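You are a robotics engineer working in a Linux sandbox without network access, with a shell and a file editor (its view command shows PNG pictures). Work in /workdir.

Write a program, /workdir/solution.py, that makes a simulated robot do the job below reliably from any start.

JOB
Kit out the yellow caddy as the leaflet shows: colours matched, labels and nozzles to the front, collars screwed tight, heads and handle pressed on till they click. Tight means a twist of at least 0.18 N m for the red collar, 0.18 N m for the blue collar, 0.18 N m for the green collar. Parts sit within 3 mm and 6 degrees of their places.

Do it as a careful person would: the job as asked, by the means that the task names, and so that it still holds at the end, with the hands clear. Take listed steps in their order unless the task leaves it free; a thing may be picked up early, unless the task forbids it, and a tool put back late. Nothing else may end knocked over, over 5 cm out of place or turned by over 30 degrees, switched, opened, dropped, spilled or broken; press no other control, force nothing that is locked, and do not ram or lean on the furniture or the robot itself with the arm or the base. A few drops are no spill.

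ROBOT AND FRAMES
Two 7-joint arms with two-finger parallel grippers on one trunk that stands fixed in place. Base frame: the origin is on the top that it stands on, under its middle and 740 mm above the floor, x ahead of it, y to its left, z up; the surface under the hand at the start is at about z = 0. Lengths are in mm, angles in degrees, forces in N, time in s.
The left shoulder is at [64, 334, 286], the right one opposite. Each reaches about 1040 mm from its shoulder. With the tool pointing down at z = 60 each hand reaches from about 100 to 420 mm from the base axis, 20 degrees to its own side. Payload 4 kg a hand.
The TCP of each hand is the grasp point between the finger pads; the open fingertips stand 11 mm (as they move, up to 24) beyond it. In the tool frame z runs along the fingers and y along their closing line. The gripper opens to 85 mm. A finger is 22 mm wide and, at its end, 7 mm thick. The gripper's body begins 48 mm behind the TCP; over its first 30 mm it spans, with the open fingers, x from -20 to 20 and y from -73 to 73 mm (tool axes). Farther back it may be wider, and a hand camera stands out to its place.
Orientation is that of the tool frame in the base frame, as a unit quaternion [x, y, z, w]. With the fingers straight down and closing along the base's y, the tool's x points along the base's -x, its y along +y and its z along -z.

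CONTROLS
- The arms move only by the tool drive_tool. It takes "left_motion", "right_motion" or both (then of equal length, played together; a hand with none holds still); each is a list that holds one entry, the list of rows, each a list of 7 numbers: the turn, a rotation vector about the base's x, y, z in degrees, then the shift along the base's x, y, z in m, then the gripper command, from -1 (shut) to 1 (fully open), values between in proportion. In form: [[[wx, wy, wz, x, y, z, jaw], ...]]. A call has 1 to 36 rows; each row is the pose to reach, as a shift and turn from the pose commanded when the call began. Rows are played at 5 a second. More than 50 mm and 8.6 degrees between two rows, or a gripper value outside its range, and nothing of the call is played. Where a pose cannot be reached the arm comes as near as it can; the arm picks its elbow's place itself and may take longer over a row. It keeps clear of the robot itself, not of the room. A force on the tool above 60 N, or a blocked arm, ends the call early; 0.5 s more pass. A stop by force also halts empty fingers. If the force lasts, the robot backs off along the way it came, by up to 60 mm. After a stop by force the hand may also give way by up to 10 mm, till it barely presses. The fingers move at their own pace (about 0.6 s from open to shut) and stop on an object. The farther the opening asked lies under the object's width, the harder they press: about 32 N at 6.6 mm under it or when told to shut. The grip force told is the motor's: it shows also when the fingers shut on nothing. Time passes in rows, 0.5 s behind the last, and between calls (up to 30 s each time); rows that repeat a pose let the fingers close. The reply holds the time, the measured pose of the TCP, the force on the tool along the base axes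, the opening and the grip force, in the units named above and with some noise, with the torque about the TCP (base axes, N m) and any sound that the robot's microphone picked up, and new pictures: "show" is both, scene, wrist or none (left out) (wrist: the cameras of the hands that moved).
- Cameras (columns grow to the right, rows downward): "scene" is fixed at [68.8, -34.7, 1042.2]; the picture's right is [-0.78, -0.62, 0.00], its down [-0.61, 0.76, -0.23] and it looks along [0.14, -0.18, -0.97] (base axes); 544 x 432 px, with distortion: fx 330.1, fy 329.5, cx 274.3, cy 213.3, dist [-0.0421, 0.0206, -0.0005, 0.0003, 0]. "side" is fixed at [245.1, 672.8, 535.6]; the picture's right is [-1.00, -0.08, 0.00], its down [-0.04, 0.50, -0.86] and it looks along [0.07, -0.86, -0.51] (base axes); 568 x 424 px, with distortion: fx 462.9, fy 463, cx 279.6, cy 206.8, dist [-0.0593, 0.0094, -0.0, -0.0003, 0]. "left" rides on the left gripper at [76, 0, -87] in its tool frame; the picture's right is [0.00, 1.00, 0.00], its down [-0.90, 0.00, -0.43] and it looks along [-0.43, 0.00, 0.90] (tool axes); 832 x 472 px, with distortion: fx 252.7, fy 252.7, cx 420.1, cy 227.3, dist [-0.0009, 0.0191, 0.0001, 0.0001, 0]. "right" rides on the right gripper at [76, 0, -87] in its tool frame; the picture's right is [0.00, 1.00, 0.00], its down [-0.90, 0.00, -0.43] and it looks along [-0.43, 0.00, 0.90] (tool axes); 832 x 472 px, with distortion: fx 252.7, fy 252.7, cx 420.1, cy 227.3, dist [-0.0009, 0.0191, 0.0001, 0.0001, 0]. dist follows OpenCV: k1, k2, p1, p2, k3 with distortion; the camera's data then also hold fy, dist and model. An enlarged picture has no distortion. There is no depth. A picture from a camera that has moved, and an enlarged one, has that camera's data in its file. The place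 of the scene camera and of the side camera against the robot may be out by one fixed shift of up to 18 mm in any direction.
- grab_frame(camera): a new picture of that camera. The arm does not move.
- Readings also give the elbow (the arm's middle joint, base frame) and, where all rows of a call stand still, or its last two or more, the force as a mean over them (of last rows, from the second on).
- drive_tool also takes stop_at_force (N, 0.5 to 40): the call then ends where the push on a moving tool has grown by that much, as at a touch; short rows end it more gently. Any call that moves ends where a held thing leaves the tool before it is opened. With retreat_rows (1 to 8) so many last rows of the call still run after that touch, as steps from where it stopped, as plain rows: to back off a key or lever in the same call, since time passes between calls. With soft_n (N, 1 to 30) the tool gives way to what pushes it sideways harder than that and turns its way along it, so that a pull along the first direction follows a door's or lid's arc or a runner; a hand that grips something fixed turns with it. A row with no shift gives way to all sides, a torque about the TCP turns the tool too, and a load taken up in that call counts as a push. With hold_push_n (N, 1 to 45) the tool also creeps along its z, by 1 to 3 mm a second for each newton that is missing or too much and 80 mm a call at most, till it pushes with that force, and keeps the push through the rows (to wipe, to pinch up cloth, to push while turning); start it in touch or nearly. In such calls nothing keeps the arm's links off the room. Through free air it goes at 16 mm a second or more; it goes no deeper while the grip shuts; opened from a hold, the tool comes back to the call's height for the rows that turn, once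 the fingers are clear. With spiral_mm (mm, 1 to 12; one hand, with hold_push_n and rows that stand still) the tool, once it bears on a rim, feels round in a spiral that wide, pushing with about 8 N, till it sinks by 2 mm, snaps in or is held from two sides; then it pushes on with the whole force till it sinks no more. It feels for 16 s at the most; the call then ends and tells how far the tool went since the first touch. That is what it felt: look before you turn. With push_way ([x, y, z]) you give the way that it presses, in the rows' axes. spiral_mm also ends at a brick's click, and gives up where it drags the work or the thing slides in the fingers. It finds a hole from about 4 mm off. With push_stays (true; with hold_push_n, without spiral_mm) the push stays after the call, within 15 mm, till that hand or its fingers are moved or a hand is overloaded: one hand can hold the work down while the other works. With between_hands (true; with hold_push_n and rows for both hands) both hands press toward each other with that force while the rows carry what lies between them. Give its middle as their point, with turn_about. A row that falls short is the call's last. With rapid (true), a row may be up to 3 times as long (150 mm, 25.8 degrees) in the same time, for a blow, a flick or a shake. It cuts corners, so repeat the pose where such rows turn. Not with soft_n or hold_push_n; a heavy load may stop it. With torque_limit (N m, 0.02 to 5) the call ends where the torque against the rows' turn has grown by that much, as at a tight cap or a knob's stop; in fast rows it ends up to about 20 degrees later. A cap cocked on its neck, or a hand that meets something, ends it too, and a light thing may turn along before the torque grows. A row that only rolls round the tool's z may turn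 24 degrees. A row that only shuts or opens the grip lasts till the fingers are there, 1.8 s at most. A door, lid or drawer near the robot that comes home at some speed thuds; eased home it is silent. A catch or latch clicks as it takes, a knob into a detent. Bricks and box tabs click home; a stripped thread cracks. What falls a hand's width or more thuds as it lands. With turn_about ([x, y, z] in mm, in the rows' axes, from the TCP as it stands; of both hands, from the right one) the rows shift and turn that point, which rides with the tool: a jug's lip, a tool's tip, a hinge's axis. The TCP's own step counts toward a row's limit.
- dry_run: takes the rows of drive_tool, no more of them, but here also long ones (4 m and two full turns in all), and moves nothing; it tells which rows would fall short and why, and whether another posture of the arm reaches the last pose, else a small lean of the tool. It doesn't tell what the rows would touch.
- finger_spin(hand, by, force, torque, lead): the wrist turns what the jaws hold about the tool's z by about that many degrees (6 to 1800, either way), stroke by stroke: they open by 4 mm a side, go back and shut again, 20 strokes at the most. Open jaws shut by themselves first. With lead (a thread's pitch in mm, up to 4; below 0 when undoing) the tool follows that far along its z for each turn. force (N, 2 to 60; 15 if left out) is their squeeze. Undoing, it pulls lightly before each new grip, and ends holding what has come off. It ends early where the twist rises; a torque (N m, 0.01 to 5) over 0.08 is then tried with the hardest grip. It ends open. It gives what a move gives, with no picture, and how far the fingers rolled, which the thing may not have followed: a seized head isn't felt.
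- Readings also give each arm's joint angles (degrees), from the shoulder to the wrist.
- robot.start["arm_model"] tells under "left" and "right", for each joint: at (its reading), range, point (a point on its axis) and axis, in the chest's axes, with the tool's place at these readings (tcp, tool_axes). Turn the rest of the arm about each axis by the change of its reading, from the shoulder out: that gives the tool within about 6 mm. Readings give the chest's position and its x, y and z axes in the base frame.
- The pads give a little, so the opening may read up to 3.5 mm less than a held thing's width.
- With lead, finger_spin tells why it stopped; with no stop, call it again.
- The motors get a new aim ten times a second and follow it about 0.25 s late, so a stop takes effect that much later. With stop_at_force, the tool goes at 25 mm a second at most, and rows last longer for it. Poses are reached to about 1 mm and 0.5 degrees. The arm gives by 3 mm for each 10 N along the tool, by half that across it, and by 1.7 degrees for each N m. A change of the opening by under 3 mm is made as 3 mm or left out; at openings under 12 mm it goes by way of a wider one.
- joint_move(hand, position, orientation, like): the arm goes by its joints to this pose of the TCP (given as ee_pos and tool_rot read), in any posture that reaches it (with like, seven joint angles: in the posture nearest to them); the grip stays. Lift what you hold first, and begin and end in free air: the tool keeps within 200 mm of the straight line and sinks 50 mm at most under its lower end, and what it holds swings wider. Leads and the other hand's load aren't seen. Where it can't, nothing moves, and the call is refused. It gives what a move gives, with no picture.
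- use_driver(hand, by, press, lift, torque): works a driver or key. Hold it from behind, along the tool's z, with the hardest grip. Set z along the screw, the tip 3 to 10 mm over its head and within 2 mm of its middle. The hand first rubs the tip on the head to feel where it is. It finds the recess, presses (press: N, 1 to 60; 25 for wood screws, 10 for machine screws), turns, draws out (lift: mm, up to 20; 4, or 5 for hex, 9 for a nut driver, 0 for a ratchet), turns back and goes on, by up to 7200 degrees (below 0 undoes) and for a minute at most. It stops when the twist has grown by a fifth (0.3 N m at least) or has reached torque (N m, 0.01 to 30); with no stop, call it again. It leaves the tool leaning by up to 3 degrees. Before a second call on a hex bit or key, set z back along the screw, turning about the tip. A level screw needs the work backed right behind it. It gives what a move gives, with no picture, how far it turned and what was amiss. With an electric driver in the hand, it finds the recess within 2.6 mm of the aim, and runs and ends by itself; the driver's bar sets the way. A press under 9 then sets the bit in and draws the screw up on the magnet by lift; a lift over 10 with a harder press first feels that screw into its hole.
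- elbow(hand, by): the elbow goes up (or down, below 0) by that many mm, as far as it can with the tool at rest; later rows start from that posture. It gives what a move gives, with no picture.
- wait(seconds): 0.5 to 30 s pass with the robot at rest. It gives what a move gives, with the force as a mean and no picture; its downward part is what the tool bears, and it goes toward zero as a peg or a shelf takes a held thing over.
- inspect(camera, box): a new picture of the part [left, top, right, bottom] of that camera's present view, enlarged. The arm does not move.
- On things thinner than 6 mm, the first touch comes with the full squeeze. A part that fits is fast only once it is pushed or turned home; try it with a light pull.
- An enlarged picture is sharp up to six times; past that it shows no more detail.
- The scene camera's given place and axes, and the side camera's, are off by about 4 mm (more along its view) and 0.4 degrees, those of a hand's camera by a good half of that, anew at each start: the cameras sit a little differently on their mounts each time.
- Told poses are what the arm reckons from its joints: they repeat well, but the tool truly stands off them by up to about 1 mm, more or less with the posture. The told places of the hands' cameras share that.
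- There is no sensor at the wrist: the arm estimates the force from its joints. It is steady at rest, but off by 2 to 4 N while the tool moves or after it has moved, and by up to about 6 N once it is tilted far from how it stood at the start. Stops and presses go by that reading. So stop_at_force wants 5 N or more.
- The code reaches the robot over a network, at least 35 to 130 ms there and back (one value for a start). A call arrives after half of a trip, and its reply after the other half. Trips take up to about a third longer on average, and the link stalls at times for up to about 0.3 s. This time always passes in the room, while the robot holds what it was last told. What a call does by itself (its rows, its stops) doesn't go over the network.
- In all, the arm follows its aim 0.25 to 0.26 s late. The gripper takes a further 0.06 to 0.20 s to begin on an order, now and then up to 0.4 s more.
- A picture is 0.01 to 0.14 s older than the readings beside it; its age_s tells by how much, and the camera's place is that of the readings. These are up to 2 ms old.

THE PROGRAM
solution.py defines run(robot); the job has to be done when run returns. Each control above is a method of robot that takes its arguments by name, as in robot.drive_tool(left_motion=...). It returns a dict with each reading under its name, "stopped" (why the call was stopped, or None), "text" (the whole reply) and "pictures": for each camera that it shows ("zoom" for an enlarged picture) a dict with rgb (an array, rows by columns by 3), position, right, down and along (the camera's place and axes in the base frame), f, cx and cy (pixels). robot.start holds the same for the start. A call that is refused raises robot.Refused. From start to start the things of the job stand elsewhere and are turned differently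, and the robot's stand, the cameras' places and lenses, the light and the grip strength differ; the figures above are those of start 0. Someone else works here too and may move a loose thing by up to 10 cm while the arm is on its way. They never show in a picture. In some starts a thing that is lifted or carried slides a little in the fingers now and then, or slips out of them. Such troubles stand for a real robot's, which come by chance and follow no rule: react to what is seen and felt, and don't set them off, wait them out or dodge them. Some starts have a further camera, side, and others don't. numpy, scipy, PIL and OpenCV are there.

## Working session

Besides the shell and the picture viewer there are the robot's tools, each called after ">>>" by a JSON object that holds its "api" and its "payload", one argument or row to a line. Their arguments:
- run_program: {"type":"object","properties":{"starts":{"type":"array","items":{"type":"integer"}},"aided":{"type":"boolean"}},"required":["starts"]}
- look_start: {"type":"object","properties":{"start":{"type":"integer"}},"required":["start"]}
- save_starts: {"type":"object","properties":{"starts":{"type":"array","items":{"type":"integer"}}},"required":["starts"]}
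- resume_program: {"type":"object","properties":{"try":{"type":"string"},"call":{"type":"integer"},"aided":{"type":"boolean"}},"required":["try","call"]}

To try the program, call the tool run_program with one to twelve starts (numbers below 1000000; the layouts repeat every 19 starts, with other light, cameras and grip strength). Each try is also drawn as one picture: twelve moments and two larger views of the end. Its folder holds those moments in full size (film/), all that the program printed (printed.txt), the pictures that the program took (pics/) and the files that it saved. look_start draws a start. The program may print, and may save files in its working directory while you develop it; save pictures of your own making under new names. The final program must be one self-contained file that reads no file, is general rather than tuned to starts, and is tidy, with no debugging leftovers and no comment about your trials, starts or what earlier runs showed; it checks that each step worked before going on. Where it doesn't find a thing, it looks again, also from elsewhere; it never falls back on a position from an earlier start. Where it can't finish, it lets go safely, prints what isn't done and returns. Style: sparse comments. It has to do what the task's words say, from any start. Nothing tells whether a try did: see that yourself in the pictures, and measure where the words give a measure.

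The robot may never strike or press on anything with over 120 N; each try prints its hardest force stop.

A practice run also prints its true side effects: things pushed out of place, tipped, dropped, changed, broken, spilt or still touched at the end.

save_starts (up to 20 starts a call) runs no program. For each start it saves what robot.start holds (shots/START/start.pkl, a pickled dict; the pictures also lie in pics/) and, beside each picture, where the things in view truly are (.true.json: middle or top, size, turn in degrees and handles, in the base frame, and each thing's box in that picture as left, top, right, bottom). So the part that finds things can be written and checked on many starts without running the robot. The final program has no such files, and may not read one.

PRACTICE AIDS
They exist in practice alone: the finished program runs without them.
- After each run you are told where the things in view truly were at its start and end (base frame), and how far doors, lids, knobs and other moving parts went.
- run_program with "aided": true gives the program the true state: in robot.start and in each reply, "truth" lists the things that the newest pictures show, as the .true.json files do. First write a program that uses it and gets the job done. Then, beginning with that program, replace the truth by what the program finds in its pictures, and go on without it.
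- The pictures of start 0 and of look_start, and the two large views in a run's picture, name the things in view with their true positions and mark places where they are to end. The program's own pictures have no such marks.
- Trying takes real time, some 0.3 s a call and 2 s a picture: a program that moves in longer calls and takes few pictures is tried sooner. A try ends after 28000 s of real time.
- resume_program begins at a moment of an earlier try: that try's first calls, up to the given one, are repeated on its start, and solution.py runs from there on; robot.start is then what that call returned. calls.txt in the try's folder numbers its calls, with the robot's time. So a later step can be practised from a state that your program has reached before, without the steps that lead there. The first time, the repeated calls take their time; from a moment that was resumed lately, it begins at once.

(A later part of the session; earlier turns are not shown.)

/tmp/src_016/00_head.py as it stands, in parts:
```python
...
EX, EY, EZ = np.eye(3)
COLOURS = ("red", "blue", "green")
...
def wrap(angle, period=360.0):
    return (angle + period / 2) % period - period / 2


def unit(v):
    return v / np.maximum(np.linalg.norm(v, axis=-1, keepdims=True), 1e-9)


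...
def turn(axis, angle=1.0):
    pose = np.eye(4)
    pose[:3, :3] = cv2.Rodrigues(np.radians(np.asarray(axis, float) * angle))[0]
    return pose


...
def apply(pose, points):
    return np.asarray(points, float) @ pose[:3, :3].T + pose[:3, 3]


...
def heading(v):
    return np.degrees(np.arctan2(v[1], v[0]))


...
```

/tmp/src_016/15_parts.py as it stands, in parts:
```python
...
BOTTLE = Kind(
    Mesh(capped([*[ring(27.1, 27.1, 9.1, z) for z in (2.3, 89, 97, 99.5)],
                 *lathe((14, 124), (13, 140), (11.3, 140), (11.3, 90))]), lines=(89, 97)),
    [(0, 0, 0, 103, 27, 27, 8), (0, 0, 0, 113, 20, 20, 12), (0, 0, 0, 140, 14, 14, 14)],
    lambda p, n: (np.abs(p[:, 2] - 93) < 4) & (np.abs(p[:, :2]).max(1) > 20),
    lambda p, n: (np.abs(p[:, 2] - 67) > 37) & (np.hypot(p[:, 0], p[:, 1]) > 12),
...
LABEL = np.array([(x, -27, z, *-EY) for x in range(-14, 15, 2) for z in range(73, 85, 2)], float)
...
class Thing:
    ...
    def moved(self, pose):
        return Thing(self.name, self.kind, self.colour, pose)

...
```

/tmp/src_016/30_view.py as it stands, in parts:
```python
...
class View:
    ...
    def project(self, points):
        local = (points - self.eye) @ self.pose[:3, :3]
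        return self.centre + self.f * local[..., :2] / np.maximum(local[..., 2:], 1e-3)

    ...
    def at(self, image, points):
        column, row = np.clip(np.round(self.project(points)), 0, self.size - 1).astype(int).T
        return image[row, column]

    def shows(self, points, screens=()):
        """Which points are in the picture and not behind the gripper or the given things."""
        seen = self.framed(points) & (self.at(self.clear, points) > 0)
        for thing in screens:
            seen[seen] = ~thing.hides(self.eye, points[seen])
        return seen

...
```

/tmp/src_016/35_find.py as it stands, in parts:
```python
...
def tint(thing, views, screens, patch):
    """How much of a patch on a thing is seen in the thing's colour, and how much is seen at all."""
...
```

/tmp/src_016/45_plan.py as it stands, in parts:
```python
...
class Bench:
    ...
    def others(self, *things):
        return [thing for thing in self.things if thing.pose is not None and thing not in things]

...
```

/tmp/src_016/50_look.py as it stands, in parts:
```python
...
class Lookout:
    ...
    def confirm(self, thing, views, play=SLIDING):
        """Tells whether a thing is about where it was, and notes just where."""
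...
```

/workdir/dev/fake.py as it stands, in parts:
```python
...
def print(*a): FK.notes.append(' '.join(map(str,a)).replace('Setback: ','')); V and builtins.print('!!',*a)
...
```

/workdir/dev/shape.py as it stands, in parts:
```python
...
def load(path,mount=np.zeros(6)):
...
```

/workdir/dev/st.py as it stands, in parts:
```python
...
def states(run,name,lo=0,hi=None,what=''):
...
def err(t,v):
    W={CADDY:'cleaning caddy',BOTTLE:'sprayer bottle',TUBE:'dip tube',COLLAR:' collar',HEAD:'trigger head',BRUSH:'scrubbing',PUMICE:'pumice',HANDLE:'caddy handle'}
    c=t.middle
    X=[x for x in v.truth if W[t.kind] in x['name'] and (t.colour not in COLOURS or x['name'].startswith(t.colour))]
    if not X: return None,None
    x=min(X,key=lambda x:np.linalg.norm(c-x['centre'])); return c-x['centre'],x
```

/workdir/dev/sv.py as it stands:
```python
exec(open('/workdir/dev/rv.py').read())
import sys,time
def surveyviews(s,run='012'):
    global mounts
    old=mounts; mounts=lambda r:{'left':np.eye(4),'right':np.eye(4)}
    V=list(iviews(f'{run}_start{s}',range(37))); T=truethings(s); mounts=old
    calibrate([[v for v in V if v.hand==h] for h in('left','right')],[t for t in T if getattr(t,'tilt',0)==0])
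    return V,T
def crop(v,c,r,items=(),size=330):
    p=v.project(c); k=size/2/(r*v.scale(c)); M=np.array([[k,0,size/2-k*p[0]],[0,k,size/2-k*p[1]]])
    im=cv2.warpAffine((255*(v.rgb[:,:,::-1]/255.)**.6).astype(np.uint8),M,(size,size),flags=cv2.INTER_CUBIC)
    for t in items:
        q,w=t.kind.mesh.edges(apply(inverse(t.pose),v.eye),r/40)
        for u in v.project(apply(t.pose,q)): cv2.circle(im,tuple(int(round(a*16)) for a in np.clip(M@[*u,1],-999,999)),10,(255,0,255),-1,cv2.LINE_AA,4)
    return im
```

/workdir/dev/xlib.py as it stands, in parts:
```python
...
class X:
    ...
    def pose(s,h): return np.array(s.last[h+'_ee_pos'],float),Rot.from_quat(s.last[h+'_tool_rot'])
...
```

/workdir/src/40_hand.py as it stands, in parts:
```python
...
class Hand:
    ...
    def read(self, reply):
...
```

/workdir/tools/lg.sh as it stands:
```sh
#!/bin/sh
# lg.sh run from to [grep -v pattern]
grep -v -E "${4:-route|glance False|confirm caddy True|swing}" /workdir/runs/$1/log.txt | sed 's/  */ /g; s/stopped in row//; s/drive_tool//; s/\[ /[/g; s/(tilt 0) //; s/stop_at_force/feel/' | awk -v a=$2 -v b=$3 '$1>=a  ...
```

>>> {"api": "run_program", "payload": {
  "starts": [39,40,44,46,52,54],
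  "aided": true
}}

```text
start 39: the program ran to its end; ended at 1063 s after 536 calls; force stops 0; side effects: none; picture: runs/019_start39/film.png
truly, at the start (base frame, mm): cleaning caddy middle [324.0, 146.0, 29.0], turned -84.0 degrees; red-banded sprayer bottle middle [169.0, 123.0, 70.0], turned 115.0 degrees; dip tube middle [386.0, -108.0, 88.0], turned -99.0 degrees; blue-banded sprayer bottle middle [469.0, 68.0, 70.0], turned -30.0 degrees; dip tube middle [377.0, -171.0, 88.0], turned -99.0 degrees; green-banded sprayer bottle middle [467.0, 257.0, 70.0], turned -135.0 degrees; dip tube middle [367.0, -234.0, 88.0], turned -99.0 degrees; scrubbing brush middle [406.0, 413.0, 59.0], turned -27.0 degrees; pumice block middle [150.0, 361.0, 38.0], turned -65.0 degrees; red collar middle [214.0, -137.0, 19.0], turned -27.0 degrees; red trigger head middle [292.0, -223.0, 46.0], turned -99.0 degrees; blue collar middle [221.0, -212.0, 19.0], turned -99.0 degrees; blue trigger head middle [312.0, -96.0, 46.0], turned -99.0 degrees; green collar middle [229.0, -67.0, 19.0], turned -24.0 degrees; green trigger head middle [302.0, -160.0, 46.0], turned -99.0 degrees; caddy handle middle [435.0, -210.0, 125.0], turned -99.0 degrees
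truly, at the end (base frame, mm): cleaning caddy middle [324.0, 146.0, 29.0], turned -84.0 degrees; red-banded sprayer bottle middle [277.0, 234.0, 82.0], turned -85.0 degrees; dip tube middle [276.0, 234.0, 103.0], turned -70.0 degrees; blue-banded sprayer bottle middle [286.0, 143.0, 82.0], turned -85.0 degrees; dip tube middle [294.0, 51.0, 103.0], turned -89.0 degrees; green-banded sprayer bottle middle [294.0, 52.0, 82.0], turned -84.0 degrees; dip tube middle [286.0, 143.0, 103.0], turned -35.0 degrees; scrubbing brush middle [357.0, 242.0, 71.0], turned -24.0 degrees; pumice block middle [375.0, 59.0, 50.0], turned -84.0 degrees; red collar middle [277.0, 234.0, 146.0], turned 93.0 degrees; red trigger head middle [267.0, 233.0, 169.0], turned -84.0 degrees; blue collar middle [286.0, 143.0, 146.0], turned -40.0 degrees; blue trigger head middle [276.0, 142.0, 169.0], turned -84.0 degrees; green collar middle [294.0, 52.0, 146.0], turned -59.0 degrees; green trigger head middle [284.0, 50.0, 169.0], turned -85.0 degrees; caddy handle middle [366.0, 150.0, 129.0], turned -84.0 degrees
536: The caddy is kitted out.

start 40: the program ran to its end; ended at 953 s after 491 calls; force stops 0; side effects: none; picture: runs/019_start40/film.png
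truly, at the start (base frame, mm): cleaning caddy middle [321.0, -85.0, 29.0], turned -86.0 degrees; red-banded sprayer bottle middle [351.0, 121.0, 70.0], turned 143.0 degrees; dip tube middle [377.0, -324.0, 88.0], turned -108.0 degrees; blue-banded sprayer bottle middle [164.0, -16.0, 70.0], turned -44.0 degrees; dip tube middle [358.0, -384.0, 88.0], turned -108.0 degrees; green-banded sprayer bottle middle [254.0, 169.0, 70.0], turned 32.0 degrees; dip tube middle [338.0, -445.0, 88.0], turned -108.0 degrees; scrubbing brush middle [362.0, 227.0, 59.0], turned -166.0 degrees; pumice block middle [420.0, 303.0, 38.0], turned 159.0 degrees; red collar middle [196.0, -341.0, 19.0], turned -153.0 degrees; red trigger head middle [266.0, -422.0, 46.0], turned -108.0 degrees; blue collar middle [171.0, -411.0, 18.0], turned 105.0 degrees; blue trigger head middle [305.0, -300.0, 46.0], turned -108.0 degrees; green collar middle [223.0, -272.0, 19.0], turned 131.0 degrees; green trigger head middle [286.0, -361.0, 46.0], turned -108.0 degrees; caddy handle middle [408.0, -432.0, 125.0], turned -108.0 degrees
truly, at the end (base frame, mm): cleaning caddy middle [321.0, -85.0, 29.0], turned -86.0 degrees; red-banded sprayer bottle middle [277.0, 5.0, 82.0], turned -86.0 degrees; dip tube middle [277.0, 5.0, 103.0], turned -52.0 degrees; blue-banded sprayer bottle middle [283.0, -86.0, 82.0], turned -86.0 degrees; dip tube middle [284.0, -87.0, 103.0], turned -45.0 degrees; green-banded sprayer bottle middle [290.0, -179.0, 82.0], turned -86.0 degrees; dip tube middle [290.0, -178.0, 103.0], turned -46.0 degrees; scrubbing brush middle [357.0, 10.0, 71.0], turned 170.0 degrees; pumice block middle [370.0, -174.0, 50.0], turned 94.0 degrees; red collar middle [277.0, 5.0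, 146.0], turned -90.0 degrees; red trigger head middle [267.0, 4.0, 170.0], turned -86.0 degrees; blue collar middle [283.0, -86.0, 146.0], turned -125.0 degrees; blue trigger head middle [273.0, -88.0, 170.0], turned -86.0 degrees; green collar middle [290.0, -179.0, 146.0], turned 163.0 degrees; green trigger head middle [280.0, -179.0, 170.0], turned -86.0 degrees; caddy handle middle [363.0, -82.0, 129.0], turned -86.0 degrees
491: The caddy is kitted out.

start 44: the program ran to its end; ended at 933 s after 488 calls; force stops 0; side effects: none; picture: runs/019_start44/film.png
truly, at the start (base frame, mm): cleaning caddy middle [239.0, -14.0, 29.0], turned 5.0 degrees; red-banded sprayer bottle middle [311.0, 278.0, 70.0], turned -64.0 degrees; dip tube middle [317.0, -186.0, 88.0], turned -85.0 degrees; blue-banded sprayer bottle middle [367.0, 151.0, 70.0], turned 24.0 degrees; dip tube middle [323.0, -249.0, 88.0], turned -85.0 degrees; green-banded sprayer bottle middle [449.0, 365.0, 70.0], turned 126.0 degrees; dip tube middle [329.0, -313.0, 88.0], turned -85.0 degrees; scrubbing brush middle [87.0, 164.0, 59.0], turned -174.0 degrees; pumice block middle [245.0, 150.0, 38.0], turned -117.0 degrees; red collar middle [176.0, -263.0, 19.0], turned -85.0 degrees; red trigger head middle [254.0, -320.0, 46.0], turned -85.0 degrees; blue collar middle [182.0, -327.0, 19.0], turned -85.0 degrees; blue trigger head middle [242.0, -193.0, 46.0], turned -85.0 degrees; green collar middle [170.0, -199.0, 19.0], turned -85.0 degrees; green trigger head middle [248.0, -256.0, 46.0], turned -85.0 degrees; caddy handle middle [389.0, -273.0, 125.0], turned -85.0 degrees
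truly, at the end (base frame, mm): cleaning caddy middle [239.0, -14.0, 29.0], turned 5.0 degrees; red-banded sprayer bottle middle [152.0, -61.0, 82.0], turned 5.0 degrees; dip tube middle [243.0, -51.0, 103.0], turned -53.0 degrees; blue-banded sprayer bottle middle [244.0, -52.0, 82.0], turned 5.0 degrees; dip tube middle [151.0, -60.0, 103.0], turned -21.0 degrees; green-banded sprayer bottle middle [334.0, -44.0, 82.0], turned 5.0 degrees; dip tube middle [335.0, -43.0, 103.0], turned -39.0 degrees; scrubbing brush middle [144.0, 20.0, 71.0], turned 146.0 degrees; pumice block middle [327.0, 36.0, 50.0], turned 5.0 degrees; red collar middle [152.0, -61.0, 146.0], turned -102.0 degrees; red trigger head middle [152.0, -71.0, 170.0], turned 6.0 degrees; blue collar middle [244.0, -52.0, 146.0], turned -140.0 degrees; blue trigger head middle [244.0, -62.0, 171.0], turned 5.0 degrees; green collar middle [334.0, -44.0, 146.0], turned -141.0 degrees; green trigger head middle [336.0, -53.0, 170.0], turned 5.0 degrees; caddy handle middle [236.0, 28.0, 129.0], turned 6.0 degrees
235: Setback: the red collar slipped out
488: The caddy is kitted out.

start 46: the program ran to its end; ended at 422 s after 237 calls; force stops 0; side effects: none; picture: runs/019_start46/film.png
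truly, at the start (base frame, mm): cleaning caddy middle [335.0, 8.0, 29.0], turned 177.0 degrees; red-banded sprayer bottle middle [301.0, 282.0, 70.0], turned 42.0 degrees; dip tube middle [373.0, -218.0, 88.0], turned -96.0 degrees; blue-banded sprayer bottle middle [392.0, 320.0, 70.0], turned 168.0 degrees; dip tube middle [367.0, -281.0, 88.0], turned -96.0 degrees; green-banded sprayer bottle middle [200.0, 294.0, 70.0], turned 114.0 degrees; dip tube middle [361.0, -345.0, 88.0], turned -96.0 degrees; scrubbing brush middle [112.0, 102.0, 59.0], turned 155.0 degrees; pumice block middle [247.0, 178.0, 38.0], turned 18.0 degrees; red collar middle [219.0, -267.0, 19.0], turned -96.0 degrees; red trigger head middle [285.0, -338.0, 46.0], turned -95.0 degrees; blue collar middle [213.0, -331.0, 19.0], turned -96.0 degrees; blue trigger head middle [298.0, -210.0, 46.0], turned -95.0 degrees; green collar middle [226.0, -203.0, 19.0], turned -96.0 degrees; green trigger head middle [291.0, -274.0, 46.0], turned -96.0 degrees; caddy handle middle [427.0, -317.0, 125.0], turned -96.0 degrees
truly, at the end (base frame, mm): cleaning caddy middle [335.0, 8.0, 29.0], turned 177.0 degrees; red-banded sprayer bottle middle [428.0, 40.0, 82.0], turned 177.0 degrees; dip tube middle [373.0, -218.0, 88.0], turned -96.0 degrees; blue-banded sprayer bottle middle [361.0, 239.0, 70.0], turned 60.0 degrees; dip tube middle [367.0, -281.0, 88.0], turned -96.0 degrees; green-banded sprayer bottle middle [245.0, 51.0, 82.0], turned 177.0 degrees; dip tube middle [361.0, -345.0, 88.0], turned -96.0 degrees; scrubbing brush middle [112.0, 102.0, 59.0], turned 155.0 degrees; pumice block middle [247.0, 178.0, 38.0], turned 18.0 degrees; red collar middle [219.0, -267.0, 19.0], turned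 -96.0 degrees; red trigger head middle [285.0, -338.0, 46.0], turned -95.0 degrees; blue collar middle [213.0, -331.0, 19.0], turned -96.0 degrees; blue trigger head middle [298.0, -210.0, 46.0], turned -95.0 degrees; green collar middle [226.0, -203.0, 19.0], turned -96.0 degrees; green trigger head middle [291.0, -274.0, 46.0], turned -96.0 degrees; caddy handle middle [427.0, -317.0, 125.0], turned -96.0 degrees
237: Not done: blue bottle, red dip tube, blue dip tube, green dip tube, red collar, blue collar, green collar, red head, blue head, green head, brush, pum

start 52: the program ran to its end; ended at 949 s after 492 calls; force stops 0; side effects: none; picture: runs/019_start52/film.png
truly, at the start (base frame, mm): cleaning caddy middle [305.0, 20.0, 29.0], turned -90.0 degrees; red-banded sprayer bottle middle [444.0, 14.0, 70.0], turned 68.0 degrees; dip tube middle [344.0, -246.0, 88.0], turned -105.0 degrees; blue-banded sprayer bottle middle [413.0, 414.0, 70.0], turned 62.0 degrees; dip tube middle [327.0, -308.0, 88.0], turned -105.0 degrees; green-banded sprayer bottle middle [137.0, 50.0, 70.0], turned -165.0 degrees; dip tube middle [310.0, -370.0, 88.0], turned -105.0 degrees; scrubbing brush middle [199.0, 256.0, 59.0], turned 51.0 degrees; pumice block middle [348.0, 237.0, 38.0], turned 4.0 degrees; red collar middle [185.0, -269.0, 19.0], turned -105.0 degrees; red trigger head middle [237.0, -350.0, 46.0], turned -105.0 degrees; blue collar middle [156.0, -332.0, 19.0], turned -46.0 degrees; blue trigger head middle [271.0, -226.0, 46.0], turned -105.0 degrees; green collar middle [202.0, -207.0, 19.0], turned -105.0 degrees; green trigger head middle [254.0, -288.0, 46.0], turned -105.0 degrees; caddy handle middle [380.0, -354.0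, 125.0], turned -105.0 degrees
truly, at the end (base frame, mm): cleaning caddy middle [305.0, 20.0, 29.0], turned -90.0 degrees; red-banded sprayer bottle middle [266.0, 112.0, 82.0], turned -91.0 degrees; dip tube middle [267.0, 111.0, 103.0], turned -67.0 degrees; blue-banded sprayer bottle middle [268.0, 21.0, 82.0], turned -90.0 degrees; dip tube middle [267.0, -72.0, 103.0], turned -66.0 degrees; green-banded sprayer bottle middle [266.0, -72.0, 82.0], turned -91.0 degrees; dip tube middle [267.0, 21.0, 103.0], turned -39.0 degrees; scrubbing brush middle [346.0, 112.0, 71.0], turned 37.0 degrees; pumice block middle [347.0, -72.0, 50.0], turned 90.0 degrees; red collar middle [266.0, 112.0, 146.0], turned -145.0 degrees; red trigger head middle [257.0, 111.0, 170.0], turned -90.0 degrees; blue collar middle [268.0, 21.0, 146.0], turned -99.0 degrees; blue trigger head middle [258.0, 21.0, 169.0], turned -90.0 degrees; green collar middle [266.0, -72.0, 146.0], turned -94.0 degrees; green trigger head middle [257.0, -72.0, 170.0], turned -89.0 degrees; caddy handle middle [347.0, 20.0, 129.0], turned -90.0 degrees
492: The caddy is kitted out.

start 54: the program ran to its end; ended at 989 s after 512 calls; force stops 0; side effects: none; picture: runs/019_start54/film.png
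truly, at the start (base frame, mm): cleaning caddy middle [265.0, -53.0, 29.0], turned -86.0 degrees; red-banded sprayer bottle middle [108.0, 149.0, 70.0], turned 169.0 degrees; dip tube middle [360.0, -348.0, 88.0], turned -101.0 degrees; blue-banded sprayer bottle middle [331.0, 186.0, 70.0], turned 117.0 degrees; dip tube middle [347.0, -410.0, 88.0], turned -101.0 degrees; green-banded sprayer bottle middle [458.0, -182.0, 70.0], turned -61.0 degrees; dip tube middle [335.0, -473.0, 88.0], turned -101.0 degrees; scrubbing brush middle [167.0, 281.0, 59.0], turned 105.0 degrees; pumice block middle [428.0, -9.0, 38.0], turned -97.0 degrees; red collar middle [202.0, -381.0, 19.0], turned -101.0 degrees; red trigger head middle [246.0, -465.0, 20.0], turned -149.0 degrees; blue collar middle [190.0, -444.0, 19.0], turned -101.0 degrees; blue trigger head middle [286.0, -333.0, 46.0], turned -101.0 degrees; green collar middle [215.0, -318.0, 19.0], turned -101.0 degrees; green trigger head middle [273.0, -395.0, 46.0], turned -101.0 degrees; caddy handle middle [403.0, -452.0, 125.0], turned -101.0 degrees
truly, at the end (base frame, mm): cleaning caddy middle [265.0, -53.0, 29.0], turned -86.0 degrees; red-banded sprayer bottle middle [221.0, 35.0, 82.0], turned -84.0 degrees; dip tube middle [227.0, -56.0, 103.0], turned -34.0 degrees; blue-banded sprayer bottle middle [226.0, -56.0, 82.0], turned -86.0 degrees; dip tube middle [235.0, -148.0, 103.0], turned -39.0 degrees; green-banded sprayer bottle middle [234.0, -147.0, 82.0], turned -85.0 degrees; dip tube middle [221.0, 34.0, 103.0], turned -4.0 degrees; scrubbing brush middle [300.0, 42.0, 71.0], turned 84.0 degrees; pumice block middle [314.0, -142.0, 50.0], turned 94.0 degrees; red collar middle [221.0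, 35.0, 146.0], turned -95.0 degrees; red trigger head middle [211.0, 34.0, 170.0], turned -86.0 degrees; blue collar middle [226.0, -56.0, 146.0], turned 31.0 degrees; blue trigger head middle [217.0, -57.0, 170.0], turned -86.0 degrees; green collar middle [234.0, -147.0, 146.0], turned -67.0 degrees; green trigger head middle [225.0, -149.0, 170.0], turned -86.0 degrees; caddy handle middle [307.0, -50.0, 129.0], turned -86.0 degrees
512: The caddy is kitted out.
```

```bash
cd /workdir; tools/lg.sh 019_start46 36 130 "route|glance False|confirm caddy True|swing|spot " | cut -c1-170 | head -50; cat dev/st.py; cat src/30_view.py
```

```text
37 survey [2.23, 1.81, 1.81, 0.02, -0.1, -0.07] [0.56, -0.2, -3.6, 0.11, 0.03, 0.04]['red bottle', 'green bottle'] cpu 26
37 transfer red bottle left (300 281 97|-138 0) w 54.0/70.0 c 0
45 confirm red bottle True at [300.4 281.5 71.2] yaw 42 lean 0.0 ERR [-0.6 -0.5 1.2] 0.5 sup 0.79
47 .  {'feel': 12} left [300.5, 281.8, 96.6] F [0.1, -1.5, 0.3] w 70.5 []
48 take red bottle w 54.0 q [8.4 15.6 -3. 139.5 1.7 24.9 124.9]
53 check_hold red bottle at [426.9 39.7 141.1] yaw 177 lean 0.7 ERR [-0.1 -0.3 1.1] -0.5 sup 0.87 [-0.5 -0. -0.1 0. 0. 0.2]
56 .  {'feel': 7} left [428.0, 40.9, 108.4] F [-0.3, 0.0, 1.1] w 54.0 [' 10 (left hand): FORCE']
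61 inspect red bottle True at [427.4 40.1 82.8] yaw 177 lean 0.2 ERR [-0.6 0.1 0.8] -0.1 sup 0.84
61 install ======== red bottle done=True
61 transfer green bottle right (199 293 97|24 0) w 54.0/70.0 c 0
74 confirm green bottle True at [199.4 294. 71.2] yaw 114 lean 0.0 ERR [-0.6 -0. 1.2] 0.2 sup 0.77
76 .  {'feel': 12} right [199.4, 293.5, 96.7] F [0.2, -2.2, 0.7] w 70.0 []
77 take green bottle w 54.0 q [69.6 57.2 -19.6 55.8 17.8 69.4 -63. ]
80 elbow {'hand': 'right', 'by': 59.51517183455677} -13.7 None
83 elbow {'hand': 'right', 'by': 63.06378708061394} -24.7 None
84 check_hold green bottle at [243.5 50.7 141.8] yaw 177 lean 0.3 ERR [-0.5 -0.3 1.8] -0.1 sup 0.89 [0.4 0.1 0.1 0.2 0.1 -0. ]
88 .  {'feel': 7} right [244.7, 49.7, 109.4] F [1.1, -1.9, 0.2] w 54.0 [' 10 (right hand): FORCE']
91 elbow {'hand': 'right', 'by': 62.28002799312887} -25.2 None
94 inspect green bottle True at [244.5 50.3 84. ] yaw 177 lean 0.1 ERR [-0.5 -0.7 2. ] 0.5 sup 0.84
94 install ======== green bottle done=True
97 confirm blue bottle True at [391.1 319.8 71.1] yaw -12 lean 0.0 ERR [-0.9 -0.2 1.1] -179.6 sup 0.73
100 confirm blue bottle True at [391.6 319.6 71.1] yaw -12 lean 0.0 ERR [-0.4 -0.4 1.1] 179.8 sup 0.78
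109 confirm blue bottle True at [391. 319.5 71.1] yaw -12 lean 0.0 ERR [-1. -0.5 1.1] -179.7 sup 0.72
112 confirm blue bottle True at [391.3 319.3 71.1] yaw -12 lean 0.0 ERR [-0.7 -0.7 1.1] -179.5 sup 0.74
112 transfer blue bottle left (391 319 97|78 0) w 54.0/70.0 c 0 stop (360 240 0|-30 180) cpu 4
116 confirm blue bottle True at [391.9 319.8 71.1] yaw -11 lean 0.0 ERR [-0.1 -0.2 1.1] -179.5 sup 0.79
118 .  {'feel': 12} left [391.8, 319.5, 96.5] F [-1.7, -1.2, -0.8] w 70.5 []
119 take blue bottle w 54.0 q [12.2 23.3 13.6 125.1 -9.8 32.7 -69.8] cpu 4
123 check_hold blue bottle at [359.4 239.5 129.6] yaw -30 lean 0.7 ERR [-0.6 -0.5 1.6] 179.8 (tilt 1) sup 0.68 [0.2 -0. 0. 0.1 -0.1 0.4]
126 .  {'feel': 7} left [360.5, 239.4, 96.7] F [-0.6, -1.6, -0.8] w 54.0 [' 10 (left hand): FORCE']
128 install ======== blue bottle done=False cpu 5
128 transfer blue bottle left (360 240 97|60 0) w 54.0/70.0 c 0 stop (360 240 0|-30 180) cpu 4
# states(run,name,lo,hi) -> yields (job, args, n) rebuilt from the run's log.pkl
exec(open('/workdir/dev/sv.py').read())
def POSE(p): return '(%.0f %.0f %.0f|%.0f %.0f)' % (*p[:3, 3], heading(p[:, 0]), lean(-p[:3, 2]))
def allp(path):
    f=open(path,'rb')
    while True:
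        try: yield pickle.load(f)
        except EOFError: return
def vnums(a): return sum(map(vnums,a),[]) if isinstance(a,list) else [a['V']] if isinstance(a,dict) and 'V' in a else []
def states(run,name,lo=0,hi=None,what=''):
    hi=(lo or 9999) if hi is None else hi
    S=[s for s in allp(f'/workdir/runs/{run}/log.pkl') if s['name']==name and lo<=s['n']<=hi and what in str(s['args'][:1])+str([h['held'] for h in s['hands'].values()])]
    class R: pass
    r=R(); r.start=next(allp(f'/workdir/runs/{run}/replies.pkl'))[2]
    for p in r.start['pictures'].values(): p['rgb']=cv2.imdecode(p['rgb'],1)
    need=sorted(set(vnums([s['args'] for s in S]))); it=iviews(run,need) if need else iter(()); V={}
    for s in S:
        while any(n not in V for n in vnums(s['args'])): v=next(it); V[v.n]=v
        for n in [n for n in V if n<min(vnums(s['args']) or [0])-25]: del V[n]
        job=Job(r); T={t.name:t for t in job.bench.things}; H={h.side:h for h in job.hands}
        def D(a): return [D(x) for x in a] if isinstance(a,list) else (T[a['T']] if 'T' in a else H[a['H']] if 'H' in a else V[a['V']]) if isinstance(a,dict) else a
        for d,o in ((s['things'],T),(s['hands'],H)):
            for k in d: vars(o[k]).update({a:D(b) for a,b in d[k].items()})
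        job.bench.ground=s['ground']; job.origin=s['origin']; job.T=T; job.first_hold=s.get('first_hold',next((h.hold for h in job.hands if h.held),None))
        if len(s['ground'])>4: job.bench.fence=ConvexHull(s['ground']).equations
        yield job,D(s['args']),s['n']
def err(t,v):
    W={CADDY:'cleaning caddy',BOTTLE:'sprayer bottle',TUBE:'dip tube',COLLAR:' collar',HEAD:'trigger head',BRUSH:'scrubbing',PUMICE:'pumice',HANDLE:'caddy handle'}
    c=t.middle
    X=[x for x in v.truth if W[t.kind] in x['name'] and (t.colour not in COLOURS or x['name'].startswith(t.colour))]
    if not X: return None,None
    x=min(X,key=lambda x:np.linalg.norm(c-x['centre'])); return c-x['centre'],x


# ---------------------------------------------------------------- pictures

HUES = {"red": (-25, -12, 11, 17), "orange": (12, 17, 29, 35), "yellow": (31, 37, 56, 68),
        "green": (75, 95, 160, 175), "blue": (192, 204, 234, 244)}


def ramp(value, zero, one):
    return np.clip((value - zero) / (one - zero), 0, 1)


def blur(image, sigma):
    return cv2.GaussianBlur(image, (0, 0), sigma)


def colour_cast(rgb):
    rgb = blur(rgb.astype(np.float32), 2)[::4, ::4].reshape(-1, 3) + 1
    lit = rgb[(rgb.mean(1) > np.median(rgb)) & (rgb.max(1) < 245)]
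    return np.median(lit / lit.mean(1, keepdims=True), axis=0)


def camera_pose(picture):
    pose = shift(*picture["position"])
    pose[:3, :3] = Rotation.from_matrix(np.transpose([picture[axis] for axis in ("right", "down", "along")])).as_matrix()
    return pose


class View:
    """An enlarged picture from a hand's camera, with that camera's pose."""

    def __init__(self, picture, tool, width, mount, cast):
        self.f, self.centre = picture["f"], np.array([picture["cx"], picture["cy"]])
        self.rgb = np.clip(picture["rgb"] / cast, 0, 255).astype(np.uint8)
        self.size = np.array(self.rgb.shape[1::-1])
        self.told, self.tool, self.width = camera_pose(picture), tool, width
        self.pose = self.told @ mount
        self.clear = np.ones(self.rgb.shape[:2], np.uint8)
        for piece in gripper_outline(width):
            corners = np.clip(self.project(apply(tool, piece)), -20000, 20000).astype(np.int32)
            cv2.fillConvexPoly(self.clear, cv2.convexHull(corners), 0)
        self.clear = cv2.erode(self.clear, None, iterations=int(2 + self.f / 130))
        self.masks = {}
        self.tones = np.uint16(1000 * np.log(blur(self.rgb.astype(np.float32), 0.8) + 20))

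    @property
    def eye(self):
        return self.pose[:3, 3]

    def project(self, points):
        local = (points - self.eye) @ self.pose[:3, :3]
        return self.centre + self.f * local[..., :2] / np.maximum(local[..., 2:], 1e-3)

    def scale(self, points):
        """Pixels per mm at these points."""
        return self.f / np.maximum((points - self.eye) @ self.pose[:3, 2], 30)

    def framed(self, points):
        pixels = self.project(points)
        return ((pixels > 3) & (pixels < self.size - 4)).all(-1)

    def at(self, image, points):
        column, row = np.clip(np.round(self.project(points)), 0, self.size - 1).astype(int).T
        return image[row, column]

    def shows(self, points, screens=()):
        """Which points are in the picture and not behind the gripper or the given things."""
        seen = self.framed(points) & (self.at(self.clear, points) > 0)
        for thing in screens:
            seen[seen] = ~thing.hides(self.eye, points[seen])
        return seen

    def mask(self, colour):
        """How well each pixel fits a colour or a finish, from 0 to 255."""
        if colour not in self.masks:
            rgb = blur(self.rgb.astype(np.float32), 0.7)
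            hue, saturation, value = cv2.split(cv2.cvtColor(rgb, cv2.COLOR_RGB2HSV))
            vivid = ramp(saturation * value / (value + 12), 0.14, 0.26)
            light = value / np.percentile(value[::4, ::4][self.clear[::4, ::4] >= self.clear.max()] + 1, 75)
            if colour in HUES:
                a, b, c, d = HUES[colour]
                hue = (hue - a) % 360 + a
                fit = vivid * ramp(hue, a, b) * ramp(hue, d, c)
            elif colour == "speckled":
                size = min(1.0, 0.75 * self.eye[2] / self.f)
                small = cv2.resize(np.log1p(light), None, fx=size, fy=size, interpolation=cv2.INTER_AREA)
                rough = np.sqrt(np.abs(cv2.medianBlur(cv2.cornerMinEigenVal(small, 3), 5)))
                fit = (1 - vivid) * cv2.resize(ramp(rough, 0.011, 0.023), tuple(self.size))
            else:
                fit = (1 - vivid) * ramp(light, *((0.7, 0.5) if colour == "dark" else (0.4, 0.6)))
            self.masks[colour] = (255 * fit * self.clear).astype(np.uint8)
        return self.masks[colour]


def sample(image, pixels):
    return cv2.remap(image, np.float32(pixels), None, cv2.INTER_LINEAR, borderMode=cv2.BORDER_REPLICATE)


class Probes:
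    """Short search lines across a model's edges in one picture."""

    def __init__(self, view, points, ways, reach):
        pixels = view.project(points)
        along = view.project(points + 0.1 * ways) - pixels
        self.scale = np.median(view.scale(points))
        along = unit(along)
        across = along[:, ::-1] * [1, -1]
        self.points = points
        self.slope = np.stack([np.einsum("ij,ij->i", view.project(points + 0.1 * e) - pixels, across) * 10
                               for e in np.eye(3)], 1)
        self.half = int(np.clip(reach * self.scale, 4, 70)) + 2
        line = pixels[:, None] + np.arange(-self.half - 1, self.half + 2)[:, None] * across[:, None]
        line, along = np.float32(line), np.float32(along[:, None])
        tones = np.float32(sum(sample(view.tones, line + k * along) for k in (-2.7, -0.9, 0.9, 2.7))) / 4000
        steep = np.sqrt(np.square(tones[:, 2:] - tones[:, :-2]) @ np.ones(3, np.float32)) / 2
        before, here, after = steep[:, :-2], steep[:, 1:-1], steep[:, 2:]
        peak = (here > before) & (here >= after)
        self.offsets = np.arange(1 - self.half, self.half) + peak * (after - before) / np.maximum(
            2 * (2 * here - before - after), 1e-9)
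        self.strength = peak * here ** 2 / (here ** 2 + 0.03 ** 2) * np.sqrt(here / (steep.max(1, keepdims=True) + 1e-9))

    def pull(self, moved, width):
        """For probes whose edges have moved so many pixels: the way to the picture's edge, and its weight."""
        miss = self.offsets - moved[:, None]
        weight = self.strength * np.exp(-0.5 * (miss / max(width * self.scale, 0.8)) ** 2)
        best = np.arange(len(miss)), weight.argmax(1)
        return miss[best], weight[best]

    def jacobian(self, frame):
        """How the edges move in the picture for shifts along and turns round a frame's axes."""
        return np.c_[self.slope @ frame[:3, :3], np.radians(np.cross(self.points - frame[:3, 3], self.slope)) @ frame[:3, :3]]
```

```bash
cd /workdir; export OMP_NUM_THREADS=1 OPENBLAS_NUM_THREADS=1; cat src/35_find.py | sed -n '1,110p'; cat dev/sv.py | head -40; cat > /tmp/t.py <<'E'
exec(open('/workdir/dev/st.py').read())
ims=[]
for job,a,n in states('019_start46','confirm',95,113,'blue bottle'):
    t,views=a[:2]; v=views[0]
    job.confirm(t,views)
    sides=[t.moved(t.pose@turn(EZ,y)) for y in (0,90,180,270)]
    print(n,[np.round(tint(s,views,job.bench.others(t),LABEL),2) for s in sides], v.eye)
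    im=v.rgb.copy()
    for p in v.project(apply(sides[2].pose,LABEL[:,:3]))[::3]: cv2.circle(im,tuple(p.astype(int)),0,(255,0,0))
    c=v.project(t.middle).astype(int); ims.append(cv2.resize(im[max(c[1]-150,0):,max(c[0]-150,0):][:300,:300],(450,450)))
cv2.imwrite('/tmp/a.png',np.vstack([np.hstack(ims[:2]),np.hstack(ims[2:4])])[...,::-1])
E
python3 /tmp/t.py
```

```text
# ---------------------------------------------------------------- finding things

SLIDING = np.array([8, 8, 0.01, 0.01, 0.01, 12])
FREE = np.array([8, 8, 5, 12, 12, 12])
SURE, CLEAR = 0.42, 0.62


def probe(thing, view, screens, reach):
    mesh = thing.kind.mesh
    if not view.framed(apply(thing.pose, thing.kind.hull)).any():
        return None
    points, ways = mesh.edges(apply(inverse(thing.pose), view.eye), np.sqrt(mesh.radius) / 3.5)
    points = apply(thing.pose, points)
    seen = view.shows(points, screens)
    return Probes(view, points[seen], ways[seen] @ thing.pose[:3, :3].T, reach) if seen.sum() > 12 else None


def probe_pads(view, reach):
    points, ways = Mesh(*finger_pads(view.width)).edges(apply(inverse(view.tool), view.eye), 1.0)
    points = apply(view.tool, points)
    return Probes(view, points, ways @ view.tool[:3, :3].T, reach) if view.framed(points).all() else None


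def solve(rows, sofar, width):
    """The step, in standard deviations, that lays the probed edges on the pictures' edges."""
    step = np.zeros(len(sofar))
    for _ in range(6):
        matrix, pull = np.eye(len(step)), -(sofar + step)
        for probes, jacobian in rows:
            miss, weight = probes.pull(jacobian @ step, width)
            weight = weight / (4 * (0.25 + (0.3 * probes.scale) ** 2))
            matrix = matrix + jacobian.T @ (jacobian * weight[:, None])
            pull = pull + jacobian.T @ (weight * miss)
        step += np.linalg.solve(matrix, pull)
    return step


def fitted(thing, views, screens, play=SLIDING, frame=None, widths=(4, 2, 1, 0.6)):
    """The thing, moved by about play at most (along and round frame's axes) to match the pictures."""
    frame = shift(*thing.middle) if frame is None else frame
    inside, sofar = inverse(frame) @ thing.pose, np.zeros(6)
    for width in widths:
        found = filter(None, (probe(thing, view, screens, 3 * width) for view in views))
        sofar += solve([(probes, probes.jacobian(frame) * play) for probes in found], sofar, width)
        thing = thing.moved(frame @ nudged(np.eye(4), sofar * play) @ inside)
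    if thing.kind.round:
        thing.pose = thing.pose @ turn(EZ, -(sofar * play)[3:] @ inside[:3, 2])
    return thing


def edge_support(thing, views, screens, ways=np.eye(3)):
    """The share of the thing's edges that show. Each counts by how much it moves when the thing goes those ways."""
    shown, total = 0.0, 3.0 * len(ways)
    for probes in filter(None, (probe(thing, view, screens, 2) for view in views)):
        counts = np.linalg.norm(probes.slope @ ways.T, axis=1) / np.linalg.norm(probes.slope, axis=1)
        shown, total = shown + counts @ probes.pull(0 * counts, 0.85)[1], total + counts.sum()
    return shown / total


def tint(thing, views, screens, patch):
    """How much of a patch on a thing is seen in the thing's colour, and how much is seen at all."""
    spots, normals = apply(thing.pose, patch[:, :3]), patch[:, 3:] @ thing.pose[:3, :3].T
    coloured = seen = 0.0
    for view in views:
        facing = np.einsum("ij,ij->i", unit(view.eye - spots), normals) - 0.15
        keep = facing > 0
        keep[keep] = view.shows(spots[keep], [thing, *screens])
        if keep.any():
            coloured += facing[keep] @ view.at(view.mask(thing.colour), spots[keep]) / 255 / len(spots)
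            seen += facing[keep].sum() / len(spots)
    return coloured, seen


def support(thing, views, screens, known=True, ways=np.eye(3)):
    """How well the pictures bear out that the thing is at its pose, from 0 to 1."""
    coloured, seen = tint(thing, views, screens, thing.kind.tinted)
    stained, bare = tint(thing, views, screens, thing.kind.plain)
    fit = (coloured + 0.003) / (seen + 0.004) - stained / (bare + 0.05)
    # Shade and reflections spoil the colours of these parts, so they count for little once the part is known.
    least = 0.9 if known and thing.kind in (BOTTLE, TUBE) else 0
    colour = max(ramp(fit / thing.kind.purity, 0.15, 0.75), least)
    return colour * edge_support(thing, views, screens, ways) / thing.kind.contrast


class Votes:
    """Level slices over a part of the bench that tell how often each point is seen in a colour."""
    CELL = 4.0

    def __init__(self, views, colour, known, low, high):
        self.low, self.shape = low, tuple(((high - low) / self.CELL).astype(int))
        self.slices, self.warps, self.weights, self.layers, self.toward = {}, {}, {}, [], []
        grid = np.dstack([*(np.indices(self.shape) * self.CELL + low[:, None, None]), np.full(self.shape, 70)])
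        for eye, group in itertools.groupby(views, lambda view: tuple(view.eye.round(-1))):
            self.layers.append([(view, self.layer(view, colour, known)) for view in group])
            self.toward.append(unit(np.float32(eye - grid)))

    @staticmethod
    def layer(view, colour, known):
        """Where the colour is seen, and where it could be. Known things are blanked out."""
        alike, parts = view.clear * np.uint8(255), view.clear * np.uint8(255)
        for thing in known:
            image = alike if thing.colour == colour or (colour not in HUES and thing.colour in HUES) else parts
            if (image is alike or thing.kind.grips) and view.framed(apply(thing.pose, thing.kind.hull)).any():
                for quad in np.clip(view.project(apply(thing.pose, thing.kind.mesh.quads)), -9000, 9000):
                    cv2.fillConvexPoly(image, quad.astype(np.int32), 0)
        mask = cv2.dilate(view.mask(colour), None)
        return blur(np.minimum(np.dstack([mask, np.maximum(mask, parts)]), cv2.erode(alike, None, iterations=3)[..., None]), 2)

exec(open('/workdir/dev/rv.py').read())
import sys,time
def surveyviews(s,run='012'):
    global mounts
    old=mounts; mounts=lambda r:{'left':np.eye(4),'right':np.eye(4)}
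    V=list(iviews(f'{run}_start{s}',range(37))); T=truethings(s); mounts=old
    calibrate([[v for v in V if v.hand==h] for h in('left','right')],[t for t in T if getattr(t,'tilt',0)==0])
    return V,T
def crop(v,c,r,items=(),size=330):
    p=v.project(c); k=size/2/(r*v.scale(c)); M=np.array([[k,0,size/2-k*p[0]],[0,k,size/2-k*p[1]]])
    im=cv2.warpAffine((255*(v.rgb[:,:,::-1]/255.)**.6).astype(np.uint8),M,(size,size),flags=cv2.INTER_CUBIC)
    for t in items:
        q,w=t.kind.mesh.edges(apply(inverse(t.pose),v.eye),r/40)
        for u in v.project(apply(t.pose,q)): cv2.circle(im,tuple(int(round(a*16)) for a in np.clip(M@[*u,1],-999,999)),10,(255,0,255),-1,cv2.LINE_AA,4)
    return im
97 [array([0.  , 0.24]), array([0.  , 0.04]), array([0., 0.]), array([0., 0.])] [453.49 128.92 411.67]
100 [array([0., 0.]), array([0., 0.]), array([0., 0.]), array([0.  , 0.12])] [285.89 401.02 408.  ]
109 [array([0., 0.]), array([0.  , 0.08]), array([0.  , 0.02]), array([0., 0.])] [514.99 380.91 405.85]
112 [array([0., 0.]), array([0.  , 0.22]), array([0.04, 0.07]), array([0., 0.])] [575.58 395.23 405.66]
```

View /tmp/a.png

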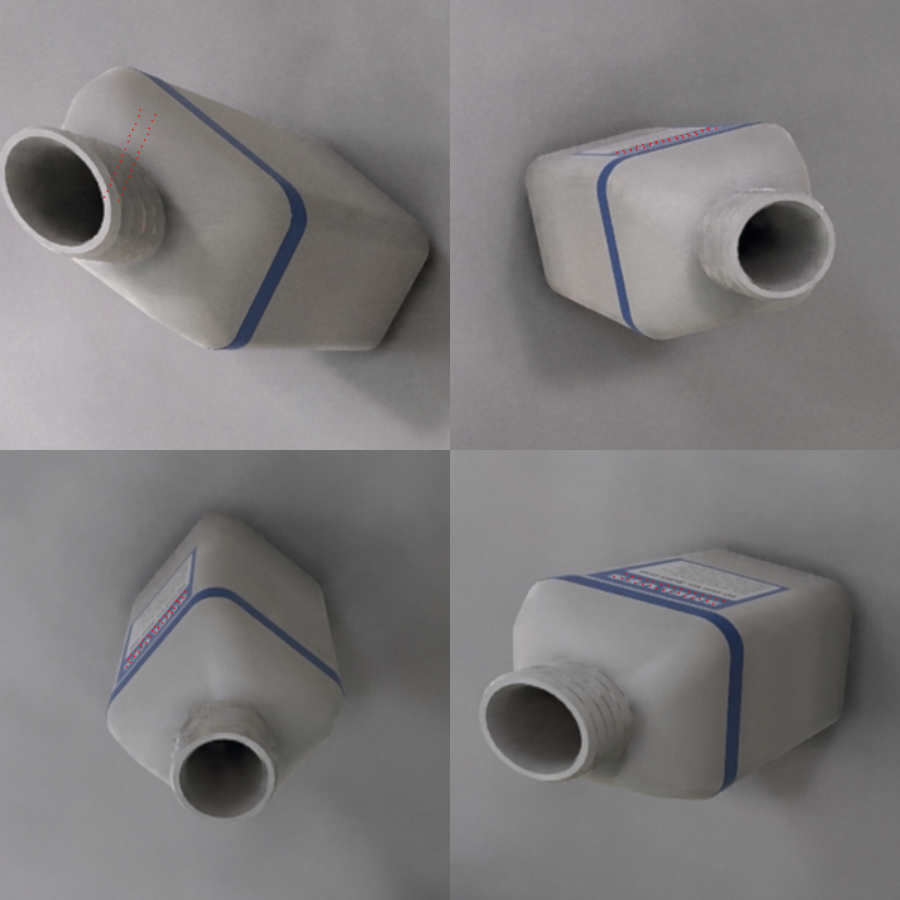

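```bash
cd /workdir; export OMP_NUM_THREADS=1 OPENBLAS_NUM_THREADS=1; cat > dev/labels.py <<'E'
exec(open('/workdir/dev/st.py').read())
for run in sys.argv[1:]:
  out=[]
  for name in ('spot','confirm','inspect'):
    for job,a,n in states(run,name,0,9999,'bottle'):
        t,views=a[:2]
        if t.kind is not BOTTLE or n>200: continue
        job.read_label=lambda *a:0
        if not getattr(job,name)(*a): continue
        x=next((err(t,v)[1] for v in views[::-1] if err(t,v)[1]),None)
        if not x: continue
        k=round(wrap(x['yaw']-heading(t.pose[:,0]))/90)
        r=np.array([tint(t.moved(t.pose@turn(EZ,90*(k+j))),views,job.bench.others(t),LABEL) for j in range(4)])
        if r[0,1]>.02: out.append('%s%s L %.2f/%.2f'%(name[0],t.colour[0],r[0,0]/r[0,1],r[0,1]))
        for c,s in r[1:]:
            if s>.02 and c/s>.05: out.append('%s%s BLANK %.2f/%.2f'%(name[0],t.colour[0],c/s,s))
  print(run,'; '.join(out))
E
echo 016_start38 016_start42 016_start43 016_start53 019_start39 019_start40 019_start44 019_start46 019_start52 019_start54 | xargs -P2 -n5 python3 dev/labels.py | sed 's/ L / /g; s/0\././g'
```

```text
016_start38 sr .93/.42; sg .63/1.92; cb .00/.03; cb .65/.32; cb .38/.11; cg .48/.10; cr .77/.11; ib .55/.21; ig .26/.20; ir .67/.21; ir .78/.34; ib .71/.35; ig .28/.34
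016_start42 sr .93/1.69; sb .59/2.37; sg .60/1.97; cg .27/.23; ig .65/.47; ir .81/.38; ib .70/.41; ig .47/.42
016_start43 sr .72/1.70; sb .14/.06; cg .00/.04; cg .50/.25; cg .54/.24; cb .48/.14; cb .40/.12; cr .44/.12; ig .41/.49; ir .58/.26; ir .77/.36; ib .35/.36; ig .01/.35
016_start53 sr .85/.47; sb .46/1.92; sg .02/.06; cg .66/.24; cg .21/.03; ir .69/.36; ib .37/.36; ig .10/.36
019_start39 sr .97/1.45; sb .75/1.86; cg .68/.24; ir .96/.35; ib .70/.37; ig .32/.34
019_start40 sr .95/.29; sg .52/1.33; cb .68/.31; cr .81/.12; ir .77/.23; ir .88/.35; ib .65/.36; ig .28/.36
019_start44 sr .99/.76; sb .57/1.37; cb .24/.12; cg .00/.04; cg .64/.27; ib .34/.21; ir .80/.19; ib .60/.35; ig .09/.35
019_start46 sr .91/1.50; sg .55/.88; cg .57/.12; cb .60/.07; cb .71/.10; cb .66/.10; ig .36/.23
019_start52 sr .52/.06; sb .61/.45; sg .01/.24; cr .77/.25; cg .53/.20; ir .88/.37; ib .76/.37; ig .42/.37
019_start54 sr .99/.32; sb .14/.19; sg .54/.49; cb .05/.03; cb .63/.26; cb .25/.11; ib .18/.20; ir .97/.33; ib .72/.35; ig .46/.34
```

```bash
cd /workdir; export OMP_NUM_THREADS=1 OPENBLAS_NUM_THREADS=1; cat > dev/labels.py <<'E'
exec(open('/workdir/dev/st.py').read())
def inked(side,view,screens):
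    head=apply(side.pose,LABEL[:,:3]); body=head-15*side.pose[:3,2]
    facing=unit(view.eye-head[0])@-side.pose[:3,1]-0.15
    if facing<=0: return 0,0
    keep=view.shows(head,screens)&view.shows(body,screens)
    if not keep.any(): return 0,0
    return (view.at(view.tones,body[keep]).mean(0)-view.at(view.tones,head[keep]).mean(0)).max()/1000, facing*keep.mean()
for run in sys.argv[1:]:
  out=[]
  for name in ('spot','confirm','inspect'):
    for job,a,n in states(run,name,0,9999,'bottle'):
        t,views=a[:2]
        if t.kind is not BOTTLE or n>200: continue
        job.read_label=lambda *a:0
        if not getattr(job,name)(*a): continue
        x=next((err(t,v)[1] for v in views[::-1] if err(t,v)[1]),None)
        if not x: continue
        k=round(wrap(x['yaw']-heading(t.pose[:,0]))/90)
        for v in views:
            for j in range(4):
                c,s=inked(t.moved(t.pose@turn(EZ,90*(k+j))),v,job.bench.others(t))
                if s: out.append((j,c,s,v.n,COLOURS.index(t.colour),int(run.split('start')[1])))
  np.save(f'/tmp/lab_{run}.npy',out)
E
echo 016_start38 016_start42 016_start43 016_start53 019_start39 019_start40 019_start44 019_start46 019_start52 019_start54 | xargs -P2 -n5 python3 dev/labels.py; python3 - <<'E'
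import numpy as np,glob
np.set_printoptions(precision=2,suppress=True)
D=np.vstack([np.load(f) for f in glob.glob('/tmp/lab_*.npy')])
for lo,hi in ((0,.02),(.02,.05),(.05,.1),(.1,.2),(.2,1)):
    m=(D[:,2]>lo)&(D[:,2]<=hi)
    print(lo,hi,'label',(m&(D[:,0]==0)).sum(),np.percentile(D[m&(D[:,0]==0),1],[0,2,10,50,100]),'blank',(m&(D[:,0]>0)).sum(),np.percentile(D[m&(D[:,0]>0),1],[0,50,90,98,100]))
E
```

```text
0 0.02 label 6 [0.15 0.15 0.15 0.18 0.35] blank 22 [-0.05 -0.02  0.02  0.05  0.06]
0.02 0.05 label 8 [0.16 0.17 0.19 0.22 0.27] blank 28 [-0.05  0.    0.02  0.03  0.03]
0.05 0.1 label 23 [0.13 0.14 0.19 0.28 0.45] blank 39 [-0.03  0.01  0.02  0.03  0.03]
0.1 0.2 label 82 [0.11 0.16 0.21 0.3  0.46] blank 84 [-0.07  0.    0.02  0.02  0.03]
0.2 1 label 70 [0.23 0.29 0.33 0.43 0.59] blank 172 [-0.08  0.    0.02  0.03  0.26]
```

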